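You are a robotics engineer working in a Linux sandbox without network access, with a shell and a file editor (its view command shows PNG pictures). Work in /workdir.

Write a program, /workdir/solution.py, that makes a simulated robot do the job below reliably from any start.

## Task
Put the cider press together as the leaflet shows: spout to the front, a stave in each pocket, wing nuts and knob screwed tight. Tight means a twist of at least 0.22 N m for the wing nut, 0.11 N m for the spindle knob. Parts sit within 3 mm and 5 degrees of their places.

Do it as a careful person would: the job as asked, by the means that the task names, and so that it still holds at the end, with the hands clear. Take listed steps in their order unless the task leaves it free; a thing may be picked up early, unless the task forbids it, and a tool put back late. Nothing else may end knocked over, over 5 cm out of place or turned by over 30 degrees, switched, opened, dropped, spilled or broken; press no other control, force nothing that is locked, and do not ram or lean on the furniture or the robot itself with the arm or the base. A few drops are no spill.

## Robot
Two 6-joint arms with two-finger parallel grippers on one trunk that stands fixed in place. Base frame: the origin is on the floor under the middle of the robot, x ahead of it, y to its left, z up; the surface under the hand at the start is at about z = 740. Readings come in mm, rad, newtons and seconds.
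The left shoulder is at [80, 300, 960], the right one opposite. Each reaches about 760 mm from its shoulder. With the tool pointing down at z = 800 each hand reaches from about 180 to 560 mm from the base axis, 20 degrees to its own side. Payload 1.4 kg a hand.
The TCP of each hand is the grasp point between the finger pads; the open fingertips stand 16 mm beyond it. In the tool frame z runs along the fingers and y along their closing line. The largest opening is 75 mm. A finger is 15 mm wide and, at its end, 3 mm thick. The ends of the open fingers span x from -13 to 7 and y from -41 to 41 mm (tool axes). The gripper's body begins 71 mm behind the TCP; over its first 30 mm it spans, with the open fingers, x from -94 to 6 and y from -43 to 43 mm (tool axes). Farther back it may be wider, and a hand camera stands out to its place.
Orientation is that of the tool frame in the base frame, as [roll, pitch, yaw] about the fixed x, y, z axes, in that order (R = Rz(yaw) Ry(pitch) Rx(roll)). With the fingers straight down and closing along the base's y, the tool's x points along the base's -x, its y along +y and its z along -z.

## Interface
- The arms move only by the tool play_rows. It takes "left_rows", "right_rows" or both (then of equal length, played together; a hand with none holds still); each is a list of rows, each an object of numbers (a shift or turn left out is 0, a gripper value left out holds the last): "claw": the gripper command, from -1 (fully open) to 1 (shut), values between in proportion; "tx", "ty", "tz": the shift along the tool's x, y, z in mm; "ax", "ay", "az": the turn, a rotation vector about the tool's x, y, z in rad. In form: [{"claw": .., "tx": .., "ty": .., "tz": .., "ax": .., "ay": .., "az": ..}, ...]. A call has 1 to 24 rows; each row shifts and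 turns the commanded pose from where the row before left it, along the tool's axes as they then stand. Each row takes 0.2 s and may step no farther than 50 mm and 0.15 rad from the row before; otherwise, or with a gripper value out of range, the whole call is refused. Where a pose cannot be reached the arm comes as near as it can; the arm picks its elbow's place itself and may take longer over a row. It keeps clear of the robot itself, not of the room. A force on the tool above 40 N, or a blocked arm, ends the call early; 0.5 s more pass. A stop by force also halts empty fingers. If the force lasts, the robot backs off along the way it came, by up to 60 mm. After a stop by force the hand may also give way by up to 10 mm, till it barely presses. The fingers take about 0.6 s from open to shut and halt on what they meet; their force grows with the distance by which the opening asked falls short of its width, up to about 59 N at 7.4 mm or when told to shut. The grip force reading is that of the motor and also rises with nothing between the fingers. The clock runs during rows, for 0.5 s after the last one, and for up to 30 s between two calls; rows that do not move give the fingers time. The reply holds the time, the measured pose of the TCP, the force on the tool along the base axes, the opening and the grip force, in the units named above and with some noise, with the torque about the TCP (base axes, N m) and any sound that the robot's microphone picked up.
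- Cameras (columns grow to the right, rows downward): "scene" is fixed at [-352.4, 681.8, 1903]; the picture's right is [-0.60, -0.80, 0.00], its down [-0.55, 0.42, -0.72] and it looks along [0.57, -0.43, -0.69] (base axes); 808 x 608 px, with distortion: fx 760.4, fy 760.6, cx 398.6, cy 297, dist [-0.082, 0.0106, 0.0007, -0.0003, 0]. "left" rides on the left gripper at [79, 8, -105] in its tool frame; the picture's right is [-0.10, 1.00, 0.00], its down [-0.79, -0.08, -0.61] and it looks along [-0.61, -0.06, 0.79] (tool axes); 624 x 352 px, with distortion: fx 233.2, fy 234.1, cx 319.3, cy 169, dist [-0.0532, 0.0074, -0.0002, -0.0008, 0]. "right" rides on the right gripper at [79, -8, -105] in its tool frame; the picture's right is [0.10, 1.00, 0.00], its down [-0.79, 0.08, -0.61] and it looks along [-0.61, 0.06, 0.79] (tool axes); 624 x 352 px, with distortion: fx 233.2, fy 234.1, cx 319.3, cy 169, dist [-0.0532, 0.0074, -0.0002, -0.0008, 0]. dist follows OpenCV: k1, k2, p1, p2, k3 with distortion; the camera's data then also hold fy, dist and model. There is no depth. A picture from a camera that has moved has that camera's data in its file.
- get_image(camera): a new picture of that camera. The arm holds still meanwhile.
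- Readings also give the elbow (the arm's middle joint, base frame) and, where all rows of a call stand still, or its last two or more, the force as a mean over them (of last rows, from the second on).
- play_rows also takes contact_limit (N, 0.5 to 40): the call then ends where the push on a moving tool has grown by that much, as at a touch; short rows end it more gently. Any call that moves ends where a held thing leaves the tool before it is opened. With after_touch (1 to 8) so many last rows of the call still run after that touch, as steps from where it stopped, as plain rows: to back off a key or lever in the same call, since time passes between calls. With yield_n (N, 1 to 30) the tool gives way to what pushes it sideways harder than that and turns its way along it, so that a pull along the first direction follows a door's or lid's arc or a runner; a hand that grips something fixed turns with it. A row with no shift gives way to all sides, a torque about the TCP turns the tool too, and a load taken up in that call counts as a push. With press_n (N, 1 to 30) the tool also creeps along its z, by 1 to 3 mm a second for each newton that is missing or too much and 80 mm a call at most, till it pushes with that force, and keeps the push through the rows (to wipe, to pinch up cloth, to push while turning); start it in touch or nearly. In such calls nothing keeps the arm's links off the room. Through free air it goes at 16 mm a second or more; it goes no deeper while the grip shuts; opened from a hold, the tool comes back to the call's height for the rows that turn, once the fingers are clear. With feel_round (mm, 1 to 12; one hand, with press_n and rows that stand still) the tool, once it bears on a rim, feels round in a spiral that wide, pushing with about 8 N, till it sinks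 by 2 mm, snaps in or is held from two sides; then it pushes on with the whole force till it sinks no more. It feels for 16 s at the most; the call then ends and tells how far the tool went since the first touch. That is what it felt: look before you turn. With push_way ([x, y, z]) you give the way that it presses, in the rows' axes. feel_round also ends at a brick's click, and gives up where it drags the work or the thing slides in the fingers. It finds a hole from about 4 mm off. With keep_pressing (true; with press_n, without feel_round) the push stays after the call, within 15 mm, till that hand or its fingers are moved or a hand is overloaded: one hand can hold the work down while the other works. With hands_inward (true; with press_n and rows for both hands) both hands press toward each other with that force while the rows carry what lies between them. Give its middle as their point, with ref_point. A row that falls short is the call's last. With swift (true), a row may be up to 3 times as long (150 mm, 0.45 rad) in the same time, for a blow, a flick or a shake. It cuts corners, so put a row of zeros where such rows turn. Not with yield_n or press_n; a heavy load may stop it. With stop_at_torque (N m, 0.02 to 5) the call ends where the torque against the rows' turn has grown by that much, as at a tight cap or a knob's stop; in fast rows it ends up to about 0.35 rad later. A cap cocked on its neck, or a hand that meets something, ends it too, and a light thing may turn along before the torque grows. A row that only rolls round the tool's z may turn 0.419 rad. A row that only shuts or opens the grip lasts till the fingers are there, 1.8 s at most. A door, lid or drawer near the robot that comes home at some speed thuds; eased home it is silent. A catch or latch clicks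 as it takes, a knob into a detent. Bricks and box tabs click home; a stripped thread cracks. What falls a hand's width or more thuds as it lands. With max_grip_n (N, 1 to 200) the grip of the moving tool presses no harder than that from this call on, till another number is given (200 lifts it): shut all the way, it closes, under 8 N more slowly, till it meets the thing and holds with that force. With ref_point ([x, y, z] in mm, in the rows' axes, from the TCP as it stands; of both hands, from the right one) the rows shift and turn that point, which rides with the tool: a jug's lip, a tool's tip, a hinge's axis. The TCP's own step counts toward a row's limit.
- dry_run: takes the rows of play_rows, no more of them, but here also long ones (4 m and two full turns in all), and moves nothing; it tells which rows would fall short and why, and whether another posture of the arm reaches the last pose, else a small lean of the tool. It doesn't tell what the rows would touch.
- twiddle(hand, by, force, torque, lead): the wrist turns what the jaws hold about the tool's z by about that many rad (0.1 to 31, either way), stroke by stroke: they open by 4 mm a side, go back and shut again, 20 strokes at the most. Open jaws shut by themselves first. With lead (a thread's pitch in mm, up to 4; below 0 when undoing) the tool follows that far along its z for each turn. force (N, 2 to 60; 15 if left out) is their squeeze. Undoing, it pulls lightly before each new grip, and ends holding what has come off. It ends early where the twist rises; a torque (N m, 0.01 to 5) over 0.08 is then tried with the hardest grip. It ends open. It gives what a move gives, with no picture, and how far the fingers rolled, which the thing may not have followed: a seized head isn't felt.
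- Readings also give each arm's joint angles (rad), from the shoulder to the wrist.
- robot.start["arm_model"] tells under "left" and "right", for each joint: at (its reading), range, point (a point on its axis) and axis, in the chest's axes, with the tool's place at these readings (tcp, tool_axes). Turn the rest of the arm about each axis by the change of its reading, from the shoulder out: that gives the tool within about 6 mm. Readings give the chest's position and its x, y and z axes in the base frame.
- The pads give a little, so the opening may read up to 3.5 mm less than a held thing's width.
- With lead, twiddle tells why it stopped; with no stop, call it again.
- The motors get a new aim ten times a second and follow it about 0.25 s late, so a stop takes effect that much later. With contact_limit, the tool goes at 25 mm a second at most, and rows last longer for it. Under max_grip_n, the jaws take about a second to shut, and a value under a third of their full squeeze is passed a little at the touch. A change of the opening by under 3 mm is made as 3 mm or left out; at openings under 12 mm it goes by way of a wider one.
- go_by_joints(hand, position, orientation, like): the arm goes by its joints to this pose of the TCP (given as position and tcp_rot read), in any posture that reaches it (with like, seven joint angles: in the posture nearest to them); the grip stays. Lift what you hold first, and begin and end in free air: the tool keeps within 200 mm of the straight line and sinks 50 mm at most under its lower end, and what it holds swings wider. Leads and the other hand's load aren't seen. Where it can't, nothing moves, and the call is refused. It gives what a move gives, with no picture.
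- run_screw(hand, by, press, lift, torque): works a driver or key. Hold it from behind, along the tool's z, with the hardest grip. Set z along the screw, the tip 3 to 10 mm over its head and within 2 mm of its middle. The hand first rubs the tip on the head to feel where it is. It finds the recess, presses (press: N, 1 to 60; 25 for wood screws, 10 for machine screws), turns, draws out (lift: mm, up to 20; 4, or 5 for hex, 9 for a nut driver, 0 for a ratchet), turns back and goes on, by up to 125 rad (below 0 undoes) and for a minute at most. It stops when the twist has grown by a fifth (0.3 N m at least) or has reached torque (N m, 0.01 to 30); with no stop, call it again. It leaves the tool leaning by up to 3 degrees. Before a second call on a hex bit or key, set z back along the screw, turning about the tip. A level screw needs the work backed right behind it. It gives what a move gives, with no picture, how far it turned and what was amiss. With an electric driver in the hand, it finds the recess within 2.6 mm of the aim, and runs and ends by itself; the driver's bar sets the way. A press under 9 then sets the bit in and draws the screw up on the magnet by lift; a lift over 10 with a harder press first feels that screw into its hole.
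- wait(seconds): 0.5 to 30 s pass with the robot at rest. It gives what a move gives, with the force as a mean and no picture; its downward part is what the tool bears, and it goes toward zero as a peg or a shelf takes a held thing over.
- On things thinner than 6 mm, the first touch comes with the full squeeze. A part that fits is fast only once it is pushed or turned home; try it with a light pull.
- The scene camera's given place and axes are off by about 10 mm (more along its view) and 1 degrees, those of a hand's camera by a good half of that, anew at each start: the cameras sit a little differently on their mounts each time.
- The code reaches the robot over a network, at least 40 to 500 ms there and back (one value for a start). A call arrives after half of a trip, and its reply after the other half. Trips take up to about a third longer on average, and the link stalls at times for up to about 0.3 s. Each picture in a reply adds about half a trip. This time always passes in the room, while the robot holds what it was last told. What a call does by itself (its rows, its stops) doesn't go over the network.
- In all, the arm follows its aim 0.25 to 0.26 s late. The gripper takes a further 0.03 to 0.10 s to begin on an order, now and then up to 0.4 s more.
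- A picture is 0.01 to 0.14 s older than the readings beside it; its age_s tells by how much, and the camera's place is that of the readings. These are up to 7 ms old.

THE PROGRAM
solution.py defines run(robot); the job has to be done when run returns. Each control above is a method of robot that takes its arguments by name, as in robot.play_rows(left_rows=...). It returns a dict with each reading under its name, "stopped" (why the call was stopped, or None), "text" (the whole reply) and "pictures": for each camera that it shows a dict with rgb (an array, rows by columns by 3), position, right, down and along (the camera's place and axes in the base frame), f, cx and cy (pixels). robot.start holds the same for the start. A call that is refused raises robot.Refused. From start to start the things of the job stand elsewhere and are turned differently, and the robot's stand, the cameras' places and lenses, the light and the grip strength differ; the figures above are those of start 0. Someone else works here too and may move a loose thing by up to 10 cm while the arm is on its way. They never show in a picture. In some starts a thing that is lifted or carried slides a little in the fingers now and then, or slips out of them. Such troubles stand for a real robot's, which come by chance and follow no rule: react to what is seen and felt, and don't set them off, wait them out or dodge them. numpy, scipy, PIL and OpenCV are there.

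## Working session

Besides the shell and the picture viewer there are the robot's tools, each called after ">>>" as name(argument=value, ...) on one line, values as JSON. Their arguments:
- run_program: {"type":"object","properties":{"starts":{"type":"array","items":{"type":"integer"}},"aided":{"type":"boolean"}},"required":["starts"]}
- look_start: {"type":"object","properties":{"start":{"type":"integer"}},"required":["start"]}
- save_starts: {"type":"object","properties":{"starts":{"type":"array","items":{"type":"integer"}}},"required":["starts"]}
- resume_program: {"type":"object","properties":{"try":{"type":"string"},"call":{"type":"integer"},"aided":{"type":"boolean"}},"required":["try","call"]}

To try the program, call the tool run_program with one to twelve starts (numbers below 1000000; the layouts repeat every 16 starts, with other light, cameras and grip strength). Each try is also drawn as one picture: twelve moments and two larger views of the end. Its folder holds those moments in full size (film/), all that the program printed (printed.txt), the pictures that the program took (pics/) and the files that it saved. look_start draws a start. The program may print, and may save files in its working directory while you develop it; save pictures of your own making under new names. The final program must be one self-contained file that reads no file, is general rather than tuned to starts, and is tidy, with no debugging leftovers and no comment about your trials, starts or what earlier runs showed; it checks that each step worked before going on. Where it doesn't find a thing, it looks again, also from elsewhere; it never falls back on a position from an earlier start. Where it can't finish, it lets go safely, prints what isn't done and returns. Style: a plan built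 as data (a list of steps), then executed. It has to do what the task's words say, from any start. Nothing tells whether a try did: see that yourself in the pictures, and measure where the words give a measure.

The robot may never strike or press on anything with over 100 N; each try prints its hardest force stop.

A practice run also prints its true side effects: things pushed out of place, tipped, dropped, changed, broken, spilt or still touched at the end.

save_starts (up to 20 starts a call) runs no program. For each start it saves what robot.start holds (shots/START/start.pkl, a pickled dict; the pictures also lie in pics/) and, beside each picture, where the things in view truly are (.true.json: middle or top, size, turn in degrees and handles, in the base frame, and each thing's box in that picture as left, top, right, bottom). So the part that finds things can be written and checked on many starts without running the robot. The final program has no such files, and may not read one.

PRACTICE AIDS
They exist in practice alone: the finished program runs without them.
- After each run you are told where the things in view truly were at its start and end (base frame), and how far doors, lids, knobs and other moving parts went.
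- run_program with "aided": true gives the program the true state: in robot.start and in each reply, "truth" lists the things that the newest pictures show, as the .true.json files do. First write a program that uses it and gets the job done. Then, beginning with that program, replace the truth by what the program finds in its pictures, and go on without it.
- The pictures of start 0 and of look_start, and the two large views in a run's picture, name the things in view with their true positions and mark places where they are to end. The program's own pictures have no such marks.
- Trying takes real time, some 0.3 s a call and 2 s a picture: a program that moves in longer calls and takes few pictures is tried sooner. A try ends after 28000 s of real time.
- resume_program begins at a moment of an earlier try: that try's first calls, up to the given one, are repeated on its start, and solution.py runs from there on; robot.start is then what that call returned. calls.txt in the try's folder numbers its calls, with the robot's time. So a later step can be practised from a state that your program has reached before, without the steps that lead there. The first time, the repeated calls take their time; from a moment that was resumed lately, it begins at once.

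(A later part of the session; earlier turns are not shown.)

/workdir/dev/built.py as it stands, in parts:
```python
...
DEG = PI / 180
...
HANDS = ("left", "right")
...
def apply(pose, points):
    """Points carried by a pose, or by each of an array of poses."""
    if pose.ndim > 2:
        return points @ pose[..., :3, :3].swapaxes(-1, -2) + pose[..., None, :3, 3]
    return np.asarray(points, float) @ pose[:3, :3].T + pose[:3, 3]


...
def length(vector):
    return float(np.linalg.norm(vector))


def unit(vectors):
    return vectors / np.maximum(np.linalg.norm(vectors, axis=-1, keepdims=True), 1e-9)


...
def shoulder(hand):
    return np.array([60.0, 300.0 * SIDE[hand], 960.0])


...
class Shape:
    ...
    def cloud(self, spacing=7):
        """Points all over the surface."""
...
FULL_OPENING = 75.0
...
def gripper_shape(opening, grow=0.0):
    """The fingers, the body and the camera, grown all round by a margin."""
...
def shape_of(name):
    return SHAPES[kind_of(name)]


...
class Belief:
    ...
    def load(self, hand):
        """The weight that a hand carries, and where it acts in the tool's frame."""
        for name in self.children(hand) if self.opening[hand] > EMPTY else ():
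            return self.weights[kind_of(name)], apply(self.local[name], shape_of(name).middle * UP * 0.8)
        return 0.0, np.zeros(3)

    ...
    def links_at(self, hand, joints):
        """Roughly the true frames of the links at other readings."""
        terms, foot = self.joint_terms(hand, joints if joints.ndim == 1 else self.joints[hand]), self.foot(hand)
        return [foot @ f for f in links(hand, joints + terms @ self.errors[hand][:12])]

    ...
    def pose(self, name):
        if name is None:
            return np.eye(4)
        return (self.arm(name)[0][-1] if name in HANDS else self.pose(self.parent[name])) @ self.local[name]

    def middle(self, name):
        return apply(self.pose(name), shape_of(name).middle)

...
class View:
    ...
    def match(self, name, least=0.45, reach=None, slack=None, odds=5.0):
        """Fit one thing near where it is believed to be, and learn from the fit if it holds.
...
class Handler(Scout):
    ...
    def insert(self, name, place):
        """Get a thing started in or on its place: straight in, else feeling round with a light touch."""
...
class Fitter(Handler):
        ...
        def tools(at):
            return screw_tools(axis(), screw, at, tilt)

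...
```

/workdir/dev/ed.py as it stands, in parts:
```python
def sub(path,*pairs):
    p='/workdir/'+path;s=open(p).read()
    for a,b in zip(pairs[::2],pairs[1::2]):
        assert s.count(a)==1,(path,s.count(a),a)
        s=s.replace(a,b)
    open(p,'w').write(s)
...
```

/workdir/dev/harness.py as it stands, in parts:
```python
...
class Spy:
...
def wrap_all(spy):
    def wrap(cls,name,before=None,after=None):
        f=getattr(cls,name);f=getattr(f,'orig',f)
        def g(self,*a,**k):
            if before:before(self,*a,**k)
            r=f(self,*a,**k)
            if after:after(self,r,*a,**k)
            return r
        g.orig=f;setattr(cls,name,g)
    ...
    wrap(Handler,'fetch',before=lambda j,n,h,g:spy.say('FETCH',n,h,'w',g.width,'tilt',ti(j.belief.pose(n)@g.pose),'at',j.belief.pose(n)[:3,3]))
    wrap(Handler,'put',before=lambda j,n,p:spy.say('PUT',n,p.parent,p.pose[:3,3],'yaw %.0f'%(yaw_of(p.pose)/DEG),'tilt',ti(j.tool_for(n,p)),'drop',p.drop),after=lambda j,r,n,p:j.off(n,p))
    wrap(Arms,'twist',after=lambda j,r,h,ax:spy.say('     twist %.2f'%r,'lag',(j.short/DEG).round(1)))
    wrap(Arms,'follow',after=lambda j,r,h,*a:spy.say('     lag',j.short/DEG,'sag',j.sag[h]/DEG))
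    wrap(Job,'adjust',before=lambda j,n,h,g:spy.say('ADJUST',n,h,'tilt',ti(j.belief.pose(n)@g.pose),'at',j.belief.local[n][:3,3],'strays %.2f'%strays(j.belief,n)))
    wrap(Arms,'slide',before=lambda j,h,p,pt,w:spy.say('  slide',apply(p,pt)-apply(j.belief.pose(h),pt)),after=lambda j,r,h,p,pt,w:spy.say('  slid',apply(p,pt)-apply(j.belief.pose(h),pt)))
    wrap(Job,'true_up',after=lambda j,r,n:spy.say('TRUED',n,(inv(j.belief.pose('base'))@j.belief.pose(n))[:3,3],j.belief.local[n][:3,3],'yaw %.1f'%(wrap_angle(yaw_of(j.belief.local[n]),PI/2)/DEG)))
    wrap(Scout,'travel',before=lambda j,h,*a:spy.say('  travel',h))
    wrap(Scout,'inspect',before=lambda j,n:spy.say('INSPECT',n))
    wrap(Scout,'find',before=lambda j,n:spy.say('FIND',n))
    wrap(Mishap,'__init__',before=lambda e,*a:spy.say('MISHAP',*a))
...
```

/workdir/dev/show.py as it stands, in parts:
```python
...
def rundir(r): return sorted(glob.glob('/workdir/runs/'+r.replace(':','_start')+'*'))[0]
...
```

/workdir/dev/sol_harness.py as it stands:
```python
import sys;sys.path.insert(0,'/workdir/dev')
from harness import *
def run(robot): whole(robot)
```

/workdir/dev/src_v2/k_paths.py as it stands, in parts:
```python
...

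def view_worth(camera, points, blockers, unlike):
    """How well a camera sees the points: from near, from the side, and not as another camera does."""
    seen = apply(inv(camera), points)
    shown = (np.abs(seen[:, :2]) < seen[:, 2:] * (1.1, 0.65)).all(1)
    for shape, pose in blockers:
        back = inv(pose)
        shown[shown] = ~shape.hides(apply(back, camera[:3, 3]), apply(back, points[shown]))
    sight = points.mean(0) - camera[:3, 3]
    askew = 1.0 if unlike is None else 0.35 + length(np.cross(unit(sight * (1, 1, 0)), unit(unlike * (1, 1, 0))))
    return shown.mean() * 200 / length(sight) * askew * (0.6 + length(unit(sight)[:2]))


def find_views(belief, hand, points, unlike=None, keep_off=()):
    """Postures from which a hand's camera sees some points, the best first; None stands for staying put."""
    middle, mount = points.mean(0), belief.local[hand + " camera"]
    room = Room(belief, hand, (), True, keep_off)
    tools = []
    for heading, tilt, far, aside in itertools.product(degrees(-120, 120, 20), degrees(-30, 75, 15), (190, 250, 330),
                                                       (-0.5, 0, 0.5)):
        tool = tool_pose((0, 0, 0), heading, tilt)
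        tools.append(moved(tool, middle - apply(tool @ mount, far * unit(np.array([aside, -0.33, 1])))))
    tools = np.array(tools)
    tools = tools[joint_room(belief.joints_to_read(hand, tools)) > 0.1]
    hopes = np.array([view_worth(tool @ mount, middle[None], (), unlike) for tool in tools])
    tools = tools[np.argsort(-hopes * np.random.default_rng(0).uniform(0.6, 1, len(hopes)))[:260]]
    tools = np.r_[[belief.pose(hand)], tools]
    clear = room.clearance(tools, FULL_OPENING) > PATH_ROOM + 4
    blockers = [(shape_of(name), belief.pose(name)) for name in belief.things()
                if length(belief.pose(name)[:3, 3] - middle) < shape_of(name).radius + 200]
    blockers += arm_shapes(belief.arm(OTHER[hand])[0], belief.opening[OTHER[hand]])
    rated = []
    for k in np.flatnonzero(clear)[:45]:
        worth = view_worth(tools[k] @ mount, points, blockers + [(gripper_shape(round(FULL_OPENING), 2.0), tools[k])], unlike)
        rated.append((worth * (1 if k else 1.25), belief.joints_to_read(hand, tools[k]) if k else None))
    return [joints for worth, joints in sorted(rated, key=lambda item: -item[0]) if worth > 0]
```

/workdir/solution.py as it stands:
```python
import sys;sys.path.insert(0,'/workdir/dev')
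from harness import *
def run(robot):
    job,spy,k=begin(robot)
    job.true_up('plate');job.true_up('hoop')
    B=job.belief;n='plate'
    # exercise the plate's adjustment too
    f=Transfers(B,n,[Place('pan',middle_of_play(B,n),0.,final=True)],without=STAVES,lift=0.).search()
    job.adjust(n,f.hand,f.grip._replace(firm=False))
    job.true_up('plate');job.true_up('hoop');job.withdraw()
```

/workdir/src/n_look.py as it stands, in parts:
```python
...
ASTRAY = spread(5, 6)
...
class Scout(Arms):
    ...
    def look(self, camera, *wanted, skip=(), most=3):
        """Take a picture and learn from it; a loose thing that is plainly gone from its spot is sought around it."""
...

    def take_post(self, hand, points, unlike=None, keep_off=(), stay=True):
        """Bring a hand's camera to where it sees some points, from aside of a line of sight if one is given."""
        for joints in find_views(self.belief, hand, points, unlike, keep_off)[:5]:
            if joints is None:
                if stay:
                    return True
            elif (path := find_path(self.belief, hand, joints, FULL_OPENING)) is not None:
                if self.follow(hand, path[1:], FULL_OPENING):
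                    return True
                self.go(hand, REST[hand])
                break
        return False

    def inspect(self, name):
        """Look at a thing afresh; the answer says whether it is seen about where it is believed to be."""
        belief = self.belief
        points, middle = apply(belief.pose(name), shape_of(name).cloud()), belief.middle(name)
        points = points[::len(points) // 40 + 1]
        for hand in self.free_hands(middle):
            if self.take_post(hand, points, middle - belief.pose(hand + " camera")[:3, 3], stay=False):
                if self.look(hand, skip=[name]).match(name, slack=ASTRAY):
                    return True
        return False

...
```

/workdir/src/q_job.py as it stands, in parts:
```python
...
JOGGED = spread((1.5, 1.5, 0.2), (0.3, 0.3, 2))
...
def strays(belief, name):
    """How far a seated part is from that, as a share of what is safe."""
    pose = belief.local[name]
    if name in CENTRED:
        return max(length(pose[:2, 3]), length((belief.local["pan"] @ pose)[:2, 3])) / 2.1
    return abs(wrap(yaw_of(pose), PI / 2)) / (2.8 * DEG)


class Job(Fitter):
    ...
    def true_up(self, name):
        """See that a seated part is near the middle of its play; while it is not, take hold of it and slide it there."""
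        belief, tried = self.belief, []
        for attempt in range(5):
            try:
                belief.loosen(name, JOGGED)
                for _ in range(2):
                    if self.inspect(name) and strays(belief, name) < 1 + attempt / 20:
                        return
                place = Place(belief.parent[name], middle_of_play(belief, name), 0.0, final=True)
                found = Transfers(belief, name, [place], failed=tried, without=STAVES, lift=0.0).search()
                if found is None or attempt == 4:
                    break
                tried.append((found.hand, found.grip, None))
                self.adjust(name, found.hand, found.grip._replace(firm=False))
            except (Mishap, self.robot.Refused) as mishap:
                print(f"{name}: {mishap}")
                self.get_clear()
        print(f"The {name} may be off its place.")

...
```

```bash
cd /workdir; grep -E "^(49[0-2]|518|521|524|546|549|564|567)\|" runs/050_start117/log.txt | sed -E 's/\|[0-9]+s//; s/ +/ /g; s/T\[[^]]*\]//' | cut -c1-130; cat dev/near.py | head -30; cat dev/show.py | head -40
```

```text
490 L base ok sup 0.49 seen 244 sur 8 [-1.6 -1.2 0.7] [-0.1 -0. -0.3]
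490 L pan NO sup 0.43 seen 461 sur 11 [-0.3 -0.9 -0. ] [ 0.1 -0. 0. ]
490 L hoop ok sup 0.65 seen 165 sur 8 [ 0.3 -0.1 -0.9] [ 0.3 0. -0.3]
490 L stave 8 ok sup 0.72 seen 72 sur 20 [0.4 1.1 0.1] [-0.1 0. -0.8]
490 L plate ok sup 0.68 seen 57 sur 2 [-3.1 5.7 -0.6] [-0.4 2.3 -1.5]
490 INSPECT plate
491 play 17 l [565.1 204.1 910.6] F[-1.7 0.7 0.2]  w74.9
491 lag [-0. 0.2 -0.8 0.8 0.4 -0.3] sag [-0.2 0.2 -0.6 0.3 -0.3 -0.3]
492 L base ok sup 0.72 seen 398 sur 1 [-0.1 -0. -0.1] [0.1 0.1 0. ]
492 L pan ok sup 0.50 seen 425 sur 2 [ 0.1 -0.3 -0.1] [-0. -0. 0.1]
492 L hoop ok sup 0.68 seen 360 sur 4 [-0.3 0.3 0. ] [-0.1 0.2 0.1]
492 L plate ok sup 0.57 seen 89 sur 11 [ 1.3 -0.2 0.5] [ 2.3 -1.2 -3.4]
492 ADJUST plate left tilt 37 at [ 4.3 -2. 21. ] strays 2.28
518 L base ok sup 0.81 seen 165 sur 1 [0.4 0.1 0.3] [ 0. -0. -0.1]
518 L hoop ok sup 0.59 seen 480 sur 8 [ 0.2 -0.2 0.7] [ 0.2 0. -0.1]
518 L pan NO sup 0.45 seen 417 sur 10 [-0.4 -0.6 -0.1] [-0.1 0.1 0.1]
518 L stave 2 ok sup 0.77 seen 23 sur 8 [-0.5 -0.2 0.3] [0.2 1.1 0.1]
518 L plate ok sup 0.65 seen 166 sur 7 [ 1.2 0.7 -0.1] [ 1.2 0.2 -1.3]
518 TRUED plate [-1. -0.4 48.1] [-0.6 -1.1 22.3] yaw 28.0
518 INSPECT hoop
521 L base ok sup 0.80 seen 227 sur 1 [-0.1 -0.8 0. ] [-0.1 0. -0.1]
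521 L pan ok sup 0.61 seen 54 sur 1 [-0.1 0.2 -0. ] [-0. -0.1 0. ]
521 L plate ok sup 0.57 seen 95 sur 23 [-0.3 1.3 -1.2] [ 0.4 0.7 -0.3]
521 L hoop ok sup 0.59 seen 386 sur 2 [ 0.1 -0.5 0.3] [ 0. -0.4 -0.7]
521 INSPECT hoop
524 L base ok sup 0.67 seen 151 sur 4 [0. 0.7 0.7] [-0. 0. -0.]
524 L pan ok sup 0.65 seen 85 sur 3 [ 0.5 -0.1 -0.2] [0. 0. 0.]
524 L plate ok sup 0.49 seen 88 sur 10 [-0.5 -0.1 -0.4] [ 0.3 -0.2 -0.3]
524 L hoop ok sup 0.66 seen 417 sur 8 [ 0.3 1. -0.1] [-0.2 0. 2. ]
524 ADJUST hoop left tilt 30 at [ 0.6 2.7 86.1] strays 1.70
524 travel left
546 L base ok sup 0.83 seen 311 sur 1 [-0.3 -0.5 0. ] [-0. 0.1 -0.1]
546 L pan ok sup 0.65 seen 22 sur 0 [-0. -0.1 0.1] [-0. 0. 0.]
546 L plate ok sup 0.49 seen 71 sur 10 [0.3 0.2 0.6] [-0.2 -0.3 0.4]
546 L hoop ok sup 0.60 seen 335 sur 2 [-6.6 2.2 -0.2] [0. 0.7 1.6]
546 INSPECT hoop
549 L base ok sup 0.73 seen 130 sur 1 [-0.5 -0.1 0.2] [-0.1 0.1 0. ]
549 L pan ok sup 0.61 seen 55 sur 13 [ 1.2 -0.3 -0.1] [ 0. -0.1 -0.1]
549 L plate ok sup 0.49 seen 91 sur 6 [-0.4 -0.3 0.3] [ 0.2 -0. 0.6]
549 L hoop ok sup 0.65 seen 396 sur 3 [ 7.2 -0.8 -0.5] [-0.3 -1.1 8.5]
549 TRUED hoop [ 0.2 2.1 112. ] [ 0.4 1.3 86.2] yaw 23.5
549 ADJUST plate left tilt 36 at [ 0.2 -1.6 21.5] strays 0.79
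549 travel left
564 L base ok sup 0.80 seen 166 sur 10 [1.1 2.1 0.2] [ 0.4 -0.1 0.1]
564 L hoop ok sup 0.60 seen 465 sur 11 [ 0.8 -0. 0.7] [ 0.1 -0. -0.1]
564 L pan ok sup 0.45 seen 423 sur 12 [-0.4 -0.4 -0.1] [-0.1 0.1 0.3]
564 L plate ok sup 0.63 seen 167 sur 4 [ 0.5 0.5 -0.2] [ 0.8 -0.3 1.9]
564 TRUED plate [-0.3 0.1 48.7] [-0. -0.7 22.8] yaw 29.9
564 INSPECT hoop
567 L base ok sup 0.83 seen 309 sur 1 [-0.6 -0.6 -0.2] [-0. 0.1 -0. ]
567 L pan ok sup 0.63 seen 29 sur 0 [-0.1 0. -0. ] [-0. 0. 0.]
567 L plate ok sup 0.51 seen 70 sur 12 [-0.6 0.7 -0.6] [-0.5 0.4 0.4]
567 L hoop ok sup 0.58 seen 315 sur 7 [-2.3 -1. -0.2] [-0.4 0.5 -0.6]
567 TRUED hoop [ -1.3 0.2 112. ] [-1.1 -0.7 86.1] yaw 21.3
"""python dev/near.py RUN name calls...: zoom on a thing, raw and with the belief."""
import sys;sys.path.insert(0,'/workdir/dev')
from show import *
run,name=sys.argv[1:3];ims=[];labs=[];R=int(os.environ.get('R',40));k=320/(2*R)
for a in sys.argv[3:]:
    n=int(a.rstrip('rb'));d,B=shot(run,n);sh=B.shapes(d['cam']+' camera');pic=Picture(d['pic'])
    if os.path.exists(f'{rundir(run)}/p{n:04d}.pkl') and not os.environ.get('PRIOR'):
        P=pickle.load(open(f'{rundir(run)}/p{n:04d}.pkl','rb'))[1];sh={m:(sh[m][0] if m in sh else shape_of(m),p) for m,p in P.items()}
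    c=np.clip(pic.project(apply(sh[name][1],sh[name][0].middle)),R,pic.size-R-1).astype(int);crop=(c[0]-R,c[1]-R,c[0]+R,c[1]+R)
    for raw in ((1,0) if a.endswith('b') else (a.endswith('r'),)):
        ims.append(draw({} if raw else sh,pic,d['cam']!='scene',k,crop,r=6));labs.append(f"{n} {d['cam']}")
sheet(ims,min(len(ims),int(os.environ.get('COLS',4))),'/workdir/view/a.png',1,labs)
"""python dev/show.py RUN call call ... : pictures with the belief after each was used."""
import sys;sys.path.insert(0,'/workdir/dev')
from built import *
import pickle,glob,os
exec(open('/workdir/dev/viz.py').read())
def rundir(r): return sorted(glob.glob('/workdir/runs/'+r.replace(':','_start')+'*'))[0]
def shot(run,n):
    d=pickle.load(open(f'{rundir(run)}/v{n:04d}.pkl','rb'));B=Belief();B.__dict__.update(d['belief']);B.cov=B.cov.astype(float);return d,B
if __name__=='__main__':
    run=sys.argv[1];ims=[];labs=[];k=float(os.environ.get('K',1.5));crop=eval(os.environ.get('CROP','None'))
    for a in sys.argv[2:]:
        n=int(a.rstrip('r'));d,B=shot(run,n);sh=B.shapes(d['cam']+' camera');pic=Picture(d['pic'])
        if os.path.exists(f'{rundir(run)}/p{n:04d}.pkl') and not os.environ.get('PRIOR'):
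            P=pickle.load(open(f'{rundir(run)}/p{n:04d}.pkl','rb'))[1];sh={m:(sh[m][0] if m in sh else shape_of(m),p) for m,p in P.items()}
        ims.append(draw({} if a.endswith('r') else sh,pic,d['cam']!='scene',k if d['cam']!='scene' or crop else k*.58,crop,r=4));labs.append(f"{n} {d['cam']}")
    sheet(ims,int(os.environ.get('COLS',2 if len(ims)>1 else 1)),'/workdir/view/a.png',1,labs)
```

```bash
cd /workdir; R=130 COLS=4 python dev/near.py 050:117 hoop 490b 492b 546b 549b 567b 564b
```

```text
(no output)
```

View /workdir/view/a.png

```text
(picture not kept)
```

```bash
cd /workdir; cat src/d_vision.py
```

```text
# ---------------------------------------------------------------- pictures and edge fitting


class Picture:
    """A picture with its lens, its colour gradients and its tints."""

    def __init__(self, data):
        self.rgb = np.asarray(data["rgb"], np.float32)
        self.focal = np.array([data["f"], data.get("fy", data["f"])])
        self.centre = np.array([data["cx"], data["cy"]])
        self.dist = np.array(data.get("dist", np.zeros(5)), float)
        self.size = np.array(self.rgb.shape[1::-1])
        smooth = cv2.GaussianBlur(self.rgb, (0, 0), 0.6)
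        self.slopes = [cv2.Scharr(smooth, cv2.CV_32F, 1 - k, k) / 32 for k in (0, 1)]
        self.tints, self.table_tint, self.edge_maps = tints(smooth), None, {}

    def edges(self, level):
        """How strong an edge of each of eight directions runs near each pixel; each level is twice as blurred."""
        if level not in self.edge_maps:
            if level:
                maps = [cv2.GaussianBlur(m, (0, 0), 0.6 * 2 ** level) for m in self.edges(level - 1)]
            else:
                (gx, gy), total = self.slopes, np.ones((1, 3))
                xx, xy, yy = (cv2.transform(product, total) for product in (gx * gx, gx * gy, gy * gy))
                size, slant = np.minimum(np.sqrt(xx + yy), 12), np.arctan2(2 * xy, xx - yy)
                maps = [size * (np.maximum(np.cos(slant - k * PI / 4), 0) ** 2 - 0.1) for k in range(8)]
            self.edge_maps[level] = np.array(maps)
        return self.edge_maps[level]

    def project(self, points):
        """Pixels of points in the camera's frame; those behind it land far outside."""
        flat = np.clip(points[..., :2] / np.maximum(points[..., 2:], 1e-3), -2.2, 2.2)
        x, y = flat[..., 0], flat[..., 1]
        k1, k2, p1, p2, k3 = self.dist
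        r2 = x * x + y * y
        gain = 1 + r2 * (k1 + r2 * (k2 + r2 * k3))
        return np.stack([x * gain + 2 * p1 * x * y + p2 * (r2 + 2 * x * x),
                         y * gain + 2 * p2 * x * y + p1 * (r2 + 2 * y * y)], -1) * self.focal + self.centre

    def rays(self, pixels):
        lens = np.array([[self.focal[0], 0, self.centre[0]], [0, self.focal[1], self.centre[1]], [0, 0, 1]])
        flat = cv2.undistortPoints(np.array(pixels, float).reshape(-1, 1, 2), lens, self.dist)[:, 0]
        return np.c_[flat, np.ones(len(flat))]

    def shows(self, pixels, border=3):
        return ((pixels >= border) & (pixels <= self.size - 1 - border)).all(-1)


def sample(image, pixels):
    """An image's values at pixels of any array shape; zero outside."""
    flat = pixels.reshape(-1, 2).astype(np.float32)
    grid = np.resize(flat, (len(flat) // 1024 + 1, 1024, 2))
    values = cv2.remap(image, grid, None, cv2.INTER_LINEAR)
    return values.reshape(-1, *image.shape[2:])[:len(flat)].reshape(pixels.shape[:-1] + image.shape[2:])


class Contour:
    """Points along the edges of a shape that a camera would see; pose is the shape's, in the camera's frame."""

    def __init__(self, picture, shape, pose, others=(), spacing=3.0):
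        eye = inv(pose)[:3, 3]
        shown, outward = shape.outline(eye)
        ends = shape.points[shape.edges[shown]]
        seen = apply(pose, ends)
        size = np.linalg.norm(np.diff(picture.project(seen), axis=1)[:, 0], axis=1) / spacing
        count = np.clip(np.ceil(size), 1, 150).astype(int)
        edge = np.repeat(np.arange(len(shown)), count)
        part = (np.arange(len(edge)) - np.repeat(np.cumsum(count) - count, count) + 0.5) / count[edge]
        points = ends[edge, 0] + part[:, None] * (ends[edge, 1] - ends[edge, 0])
        weight = np.minimum(size / count, 1)[edge]
        seen = apply(pose, points)
        keep = np.flatnonzero(picture.shows(picture.project(seen)) & (seen[:, 2] > 20))
        keep = keep[~shape.hides(eye, points[keep])]
        for other, other_pose in others:
            back = inv(other_pose)
            keep = keep[~other.hides(back[:3, 3], apply(back, seen[keep]))]
        self.picture, self.stuffs = picture, shape.edge_stuffs[shown[edge[keep]]]
        self.points, self.weight = points[keep], weight[keep]
        pixels = self.pixels(pose)
        along = unit(self.pixels(pose, 0.1 * unit(ends[:, 1] - ends[:, 0])[edge[keep]]) - pixels)
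        self.normal = along[:, ::-1] * (1, -1)
        outward = outward[edge[keep]]
        self.rim = outward.any(1)
        self.normal[((self.pixels(pose, 0.1 * outward) - pixels) * self.normal).sum(1) < 0] *= -1

    def pixels(self, pose, offset=0.0):
        return self.picture.project(apply(pose, self.points + offset))

    def across(self, pose):
        """Where each point falls, measured across its edge."""
        return (self.pixels(pose) * self.normal).sum(1)

    def motion(self, pose):
        """How each point's pixel moves with the shape's pose (n by 2 by 6)."""
        here = self.pixels(pose)
        by_shift = np.stack([self.pixels(pose, 0.01 * e) - here for e in np.eye(3)], 2) / 0.01
        return np.concatenate([by_shift, np.cross(self.points[:, None], by_shift)], 2)

    def slopes(self, pose):
        """The part of that motion which goes across each edge (n by 6)."""
        return (self.motion(pose) * self.normal[..., None]).sum(1)

    def strengths(self, pose, offsets):
        """How strong an edge of the right direction the picture has at each offset across each point."""
        spots = self.pixels(pose)[:, None] + offsets[:, None] * self.normal[:, None]
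        along = self.normal[:, None, ::-1] * (1, -1)
        gx, gy = (sum(sample(s, spots + k * along) for k in (-1, 0, 1)) / 3 for s in self.picture.slopes)
        nx, ny = self.normal[:, 0, None, None], self.normal[:, 1, None, None]
        return np.linalg.norm(gx * nx + gy * ny, axis=2) - 0.5 * np.linalg.norm(gy * nx - gx * ny, axis=2)

    def likeness(self, pose, offsets):
        """How well the hue just inside each offset across each point suits what the shape is made of there."""
        if self.picture.table_tint is None:
            return np.ones(offsets.shape)
        spots = self.pixels(pose)[:, None] + (offsets - 1.6 * self.rim[:, None])[..., None] * self.normal[:, None]
        hue, (own, scatter) = (sample(self.picture.tints, spots) - self.picture.table_tint)[..., :2], HUES
        own, scatter = own[self.stuffs, None], scatter[self.stuffs, None]
        part = np.clip((hue * own).sum(2) / ((own * own).sum(2) + 1e-9), 0.55, 1.3)
        return 0.2 + 0.8 * np.exp(-0.5 * ((hue - part[..., None] * own) ** 2).sum(2) / scatter ** 2)

    def candidates(self, pose, reach, most=4):
        """The clearest edges of the picture within reach of each point: their places across and their worth."""
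        offsets = np.arange(-math.ceil(reach) - 0.5, math.ceil(reach) + 0.6, 0.5)
        strength = self.strengths(pose, offsets)
        before, here, after = strength[:, :-2], strength[:, 1:-1], strength[:, 2:]
        peaks = np.where((here >= before) & (here > after) & (here > 2.0), here, 0)
        rows, best = np.arange(len(peaks))[:, None], np.argsort(-peaks, 1)[:, :most]
        fine = 0.25 * (after - before) / np.maximum(2 * here - before - after, 1e-6)
        peaks, found = peaks[rows, best], offsets[1:-1][best] + np.clip(fine[rows, best], -0.3, 0.3)
        like = self.likeness(pose, found)
        worth = np.sqrt(peaks * like ** 2 / np.maximum((peaks * like ** 2).max(1, keepdims=True), 1e-6))
        return self.across(pose)[:, None] + found, worth * np.minimum(peaks / 7, like)


class Fit:
    """A shape's pose fitted to one picture's edges, starting from a belief (pose and covariance)."""

    def __init__(self, picture, shape, prior, cov, others=(), start=None, reach=None):
        self.pose, self.prior = prior if start is None else start, prior
        self.info, self.support, self.surprise = np.zeros((6, 6)), 0.0, 0.0
        stiffness = np.linalg.inv(cov + spread(0.02, 0.01))
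        for last in (False, True):
            contour = Contour(picture, shape, self.pose, others)
            self.seen = contour.weight.sum()
            if self.seen < 6:
                return
            slopes = contour.slopes(self.pose)
            doubt = np.sqrt(((slopes @ cov) * slopes).sum(1).mean())
            wide = 1.0 if last else min(max(doubt, 0.8), reach or 4.0)
            places, worth = contour.candidates(self.pose, 2.5 * wide + 1)
            weight = contour.weight / (0.35 ** 2 * (1 + self.seen / 60))
            slopes, fatter = np.c_[slopes, -1.0 * contour.rim], 0.0
            for width in np.geomspace(wide, 0.6, 5 if last else 8):
                miss = places + fatter * contour.rim[:, None] - contour.across(self.pose)[:, None]
                like = worth * np.exp(-0.5 * (miss / width) ** 2)
                share = like / (like.sum(1, keepdims=True) + 0.15) * weight[:, None]
                info = slopes.T @ (slopes * share.sum(1)[:, None])
                pull = slopes.T @ (share * miss).sum(1)
                info[6, 6] += 1 / 0.2 ** 2
                pull[6] -= fatter / 0.2 ** 2
                total = info.copy()
                total[:6, :6] += stiffness
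                pull[:6] -= stiffness @ six_of(inv(prior) @ self.pose)
                change = np.linalg.solve(total, pull)
                self.pose, fatter = self.pose @ step_of(change[:6]), fatter + change[6]
        self.info = info[:6, :6] - np.outer(info[:6, 6], info[:6, 6]) / info[6, 6]
        self.offset = six_of(inv(prior) @ self.pose)
        self.surprise = self.offset @ stiffness @ self.offset
        self.support = (worth * np.exp(-0.5 * (miss / 0.8) ** 2)).max(1) @ contour.weight / self.seen

    def score(self, par=0.25):
        """How much speaks for the fit, if edges with so much support speak neither for nor against it."""
        return (self.support - par) * self.seen / math.sqrt(1 + self.seen / 60) - 0.25 * self.surprise


def best_fit(picture, shape, prior, cov, others=(), tries=2400, keep=4):
    """The best fit; where the belief is loose, starts are drawn from it and narrowed down from coarse to fine."""
    best = Fit(picture, shape, prior, cov, others)
    contour = Contour(picture, shape, prior, others, 5.0)
    if len(contour.points) < 4:
        return best
    values, vectors = np.linalg.eigh(cov)
    root, random = vectors * np.sqrt(np.maximum(values, 0)), np.random.default_rng(0)
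    some = random.permutation(len(contour.points))[:220]
    motion, pixels, weight = contour.motion(prior)[some] @ root, contour.pixels(prior)[some], contour.weight[some]
    direction = np.rint(np.arctan2(*contour.normal[some].T[::-1]) * 8 / PI).astype(int) % 8
    values, vectors = np.linalg.eigh(np.einsum("nia,nib->ab", motion, motion) / (2 * len(some)))
    doubts = np.sqrt(np.maximum(values, 1e-6))
    if doubts[-1] < 1.0:
        return best
    draws, width = np.zeros((1, 6)), 1.3 * doubts[-1]
    while width > 0.5:
        fresh = random.normal(size=(tries, 6)) * np.minimum(width / doubts, 1.3 if len(draws) == 1 else 0.5)
        draws = np.r_[draws, draws[np.arange(tries) % len(draws)] + fresh]
        spots = np.rint(pixels + np.tensordot(draws @ vectors.T, motion, (1, 2))).astype(int)
        columns, rows = np.clip(spots, 0, picture.size - 1).T
        level = int(np.clip(math.log2(width / 1.4), 0, 3))
        rating = weight @ (picture.edges(level)[direction[:, None], rows, columns] * picture.shows(spots).T)
        rating = rating / max(rating.max(), 1e-6) - 0.004 * (draws ** 2).sum(1)
        chosen = []
        for _ in range(min(int(6 * width) + keep, 60)):
            chosen.append(rating.argmax())
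            rating[np.linalg.norm((draws - draws[chosen[-1]]) * doubts, axis=1) < max(width / 3, 1.2)] = -np.inf
        draws, width = draws[chosen], width / 2
    for draw in draws[:keep]:
        fit = Fit(picture, shape, prior, cov, others, prior @ step_of(root @ vectors @ draw), 1.5)
        best = max(best, fit, key=Fit.score)
    return best
```

```bash
cd /workdir; python - <<'E'
import sys;sys.path.insert(0,'/workdir/dev')
from ed import *
sub('src/k_paths.py','''def view_worth(camera, points, blockers, unlike):
    """How well a camera sees the points: from near, from the side, and not as another camera does."""''',
'''def view_worth(camera, points, blockers, unlike, steep):
    """How well a camera sees the points: from near, from the side or steeply, and not as another camera does."""''',
'''    return shown.mean() * 200 / length(sight) * askew * (0.6 + length(unit(sight)[:2]))
''','''    slope = min(-unit(sight)[2], 0.85) ** 3 if steep else 0.6 + length(unit(sight)[:2])
    return shown.mean() * 200 / length(sight) * askew * slope
''','def find_views(belief, hand, points, unlike=None, keep_off=()):','def find_views(belief, hand, points, unlike=None, keep_off=(), steep=False):',
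'middle[None], (), unlike) for','middle[None], (), unlike, steep) for',
'''        worth = view_worth(tools[k] @ mount, points, blockers + [(gripper_shape(round(FULL_OPENING), 2.0), tools[k])], unlike)
''','''        own = gripper_shape(round(FULL_OPENING), 2.0), tools[k]
        worth = view_worth(tools[k] @ mount, points, [*blockers, own], unlike, steep)
''')
sub('src/n_look.py','keep_off=(), stay=True):','keep_off=(), stay=True, steep=False):','find_views(self.belief, hand, points, unlike, keep_off)[:5]','find_views(self.belief, hand, points, unlike, keep_off, steep)[:5]',
'def inspect(self, name):','def inspect(self, name, slack=ASTRAY, steep=False):',
'''[:3, 3], stay=False):
                if self.look(hand, skip=[name]).match(name, slack=ASTRAY):''','''[:3, 3], (), False, steep):
                if self.look(hand, skip=[name]).match(name, slack=slack):''')
sub('src/q_job.py','''                for _ in range(2):
                    if self.inspect(name) and strays(belief, name) < 1 + attempt / 20:
''','''                for safe in (0.7, 1):
                    if self.inspect(name, 4 * JOGGED, steep=True) and strays(belief, name) < safe + attempt / 20:
''')
sub('dev/harness.py',"wrap(Scout,'inspect',before=lambda j,n:","wrap(Scout,'inspect',before=lambda j,n,*a,**k:")
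E
python dev/build.py; cat > dev/t72.py <<'E'
import sys;sys.path.insert(0,'/workdir/dev')
from show import *
np.set_printoptions(precision=1,suppress=True,linewidth=200)
import time
for run,k,name in (('045:117',12,'hoop'),('045:117',12,'plate'),('045:117',17,'hoop'),('045:117',18,'wheel'),('045:126',12,'hoop'),('045:126',17,'hoop'),('045:121',17,'hoop'),('045:121',18,'wheel')):
    for f in sorted(glob.glob(rundir(run)+'/c*.pkl')):
        n,kk,d=pickle.load(open(f,'rb'))
        if kk==k:break
    B=d['belief'];pts=apply(B.pose(name),shape_of(name).cloud());pts=pts[::len(pts)//40+1];m=B.middle(name)
    h=min(HANDS,key=lambda h:length(shoulder(h)-m));t=time.time()
    V=[v for v in find_views(B,h,pts,m-B.pose(h+' camera')[:3,3],(),True) if v is not None][:4]
    S=[m-(B.links_at(h,v)[-1]@B.local[h+' camera'])[:3,3] for v in V]
    print(run,k,name,h,'%.1fs'%(time.time()-t),*['d%.0f el%.0f az%.0f'%(length(s),-math.asin(unit(s)[2])/DEG,math.atan2(s[1],s[0])/DEG) for s in S],sep=' | ')
E
python dev/t72.py
```

```text
045:117 | 12 | hoop | left | 0.4s | d333 el38 az-55 | d333 el41 az-43 | d333 el38 az-15 | d253 el38 az-35
045:117 | 12 | plate | left | 0.4s | d316 el38 az-63 | d316 el35 az-55 | d316 el38 az-43 | d236 el34 az-35
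045:117 | 17 | hoop | left | 0.4s | d250 el60 az-15 | d330 el60 az-15 | d250 el38 az5 | d250 el40 az-3
045:117 | 18 | wheel | left | 0.2s | d189 el25 az-42 | d189 el25 az-50 | d249 el25 az-50 | d189 el25 az-30
045:126 | 12 | hoop | left | 0.5s | d253 el55 az-64 | d253 el55 az-44 | d193 el59 az-51 | d253 el59 az-51
045:126 | 17 | hoop | left | 0.5s | d253 el66 az-46 | d253 el55 az-64 | d254 el59 az-71 | d253 el59 az-51
045:121 | 17 | hoop | left | 0.4s | d331 el60 az-35 | d250 el60 az-35 | d332 el41 az-63 | d251 el48 az-44
045:121 | 18 | wheel | left | 0.2s | d329 el26 az-22 | d329 el25 az-10 | d329 el25 az-30 | d329 el26 az-42
```

```bash
cd /workdir; cp dev/sol_harness.py solution.py; rm -rf dev/src_v3; cp -r src dev/src_v3; df -h /workdir | tail -1; du -sh runs
```

```text
/dev/vda        252G  7.5G   74G  10% /
5.7G	runs
```

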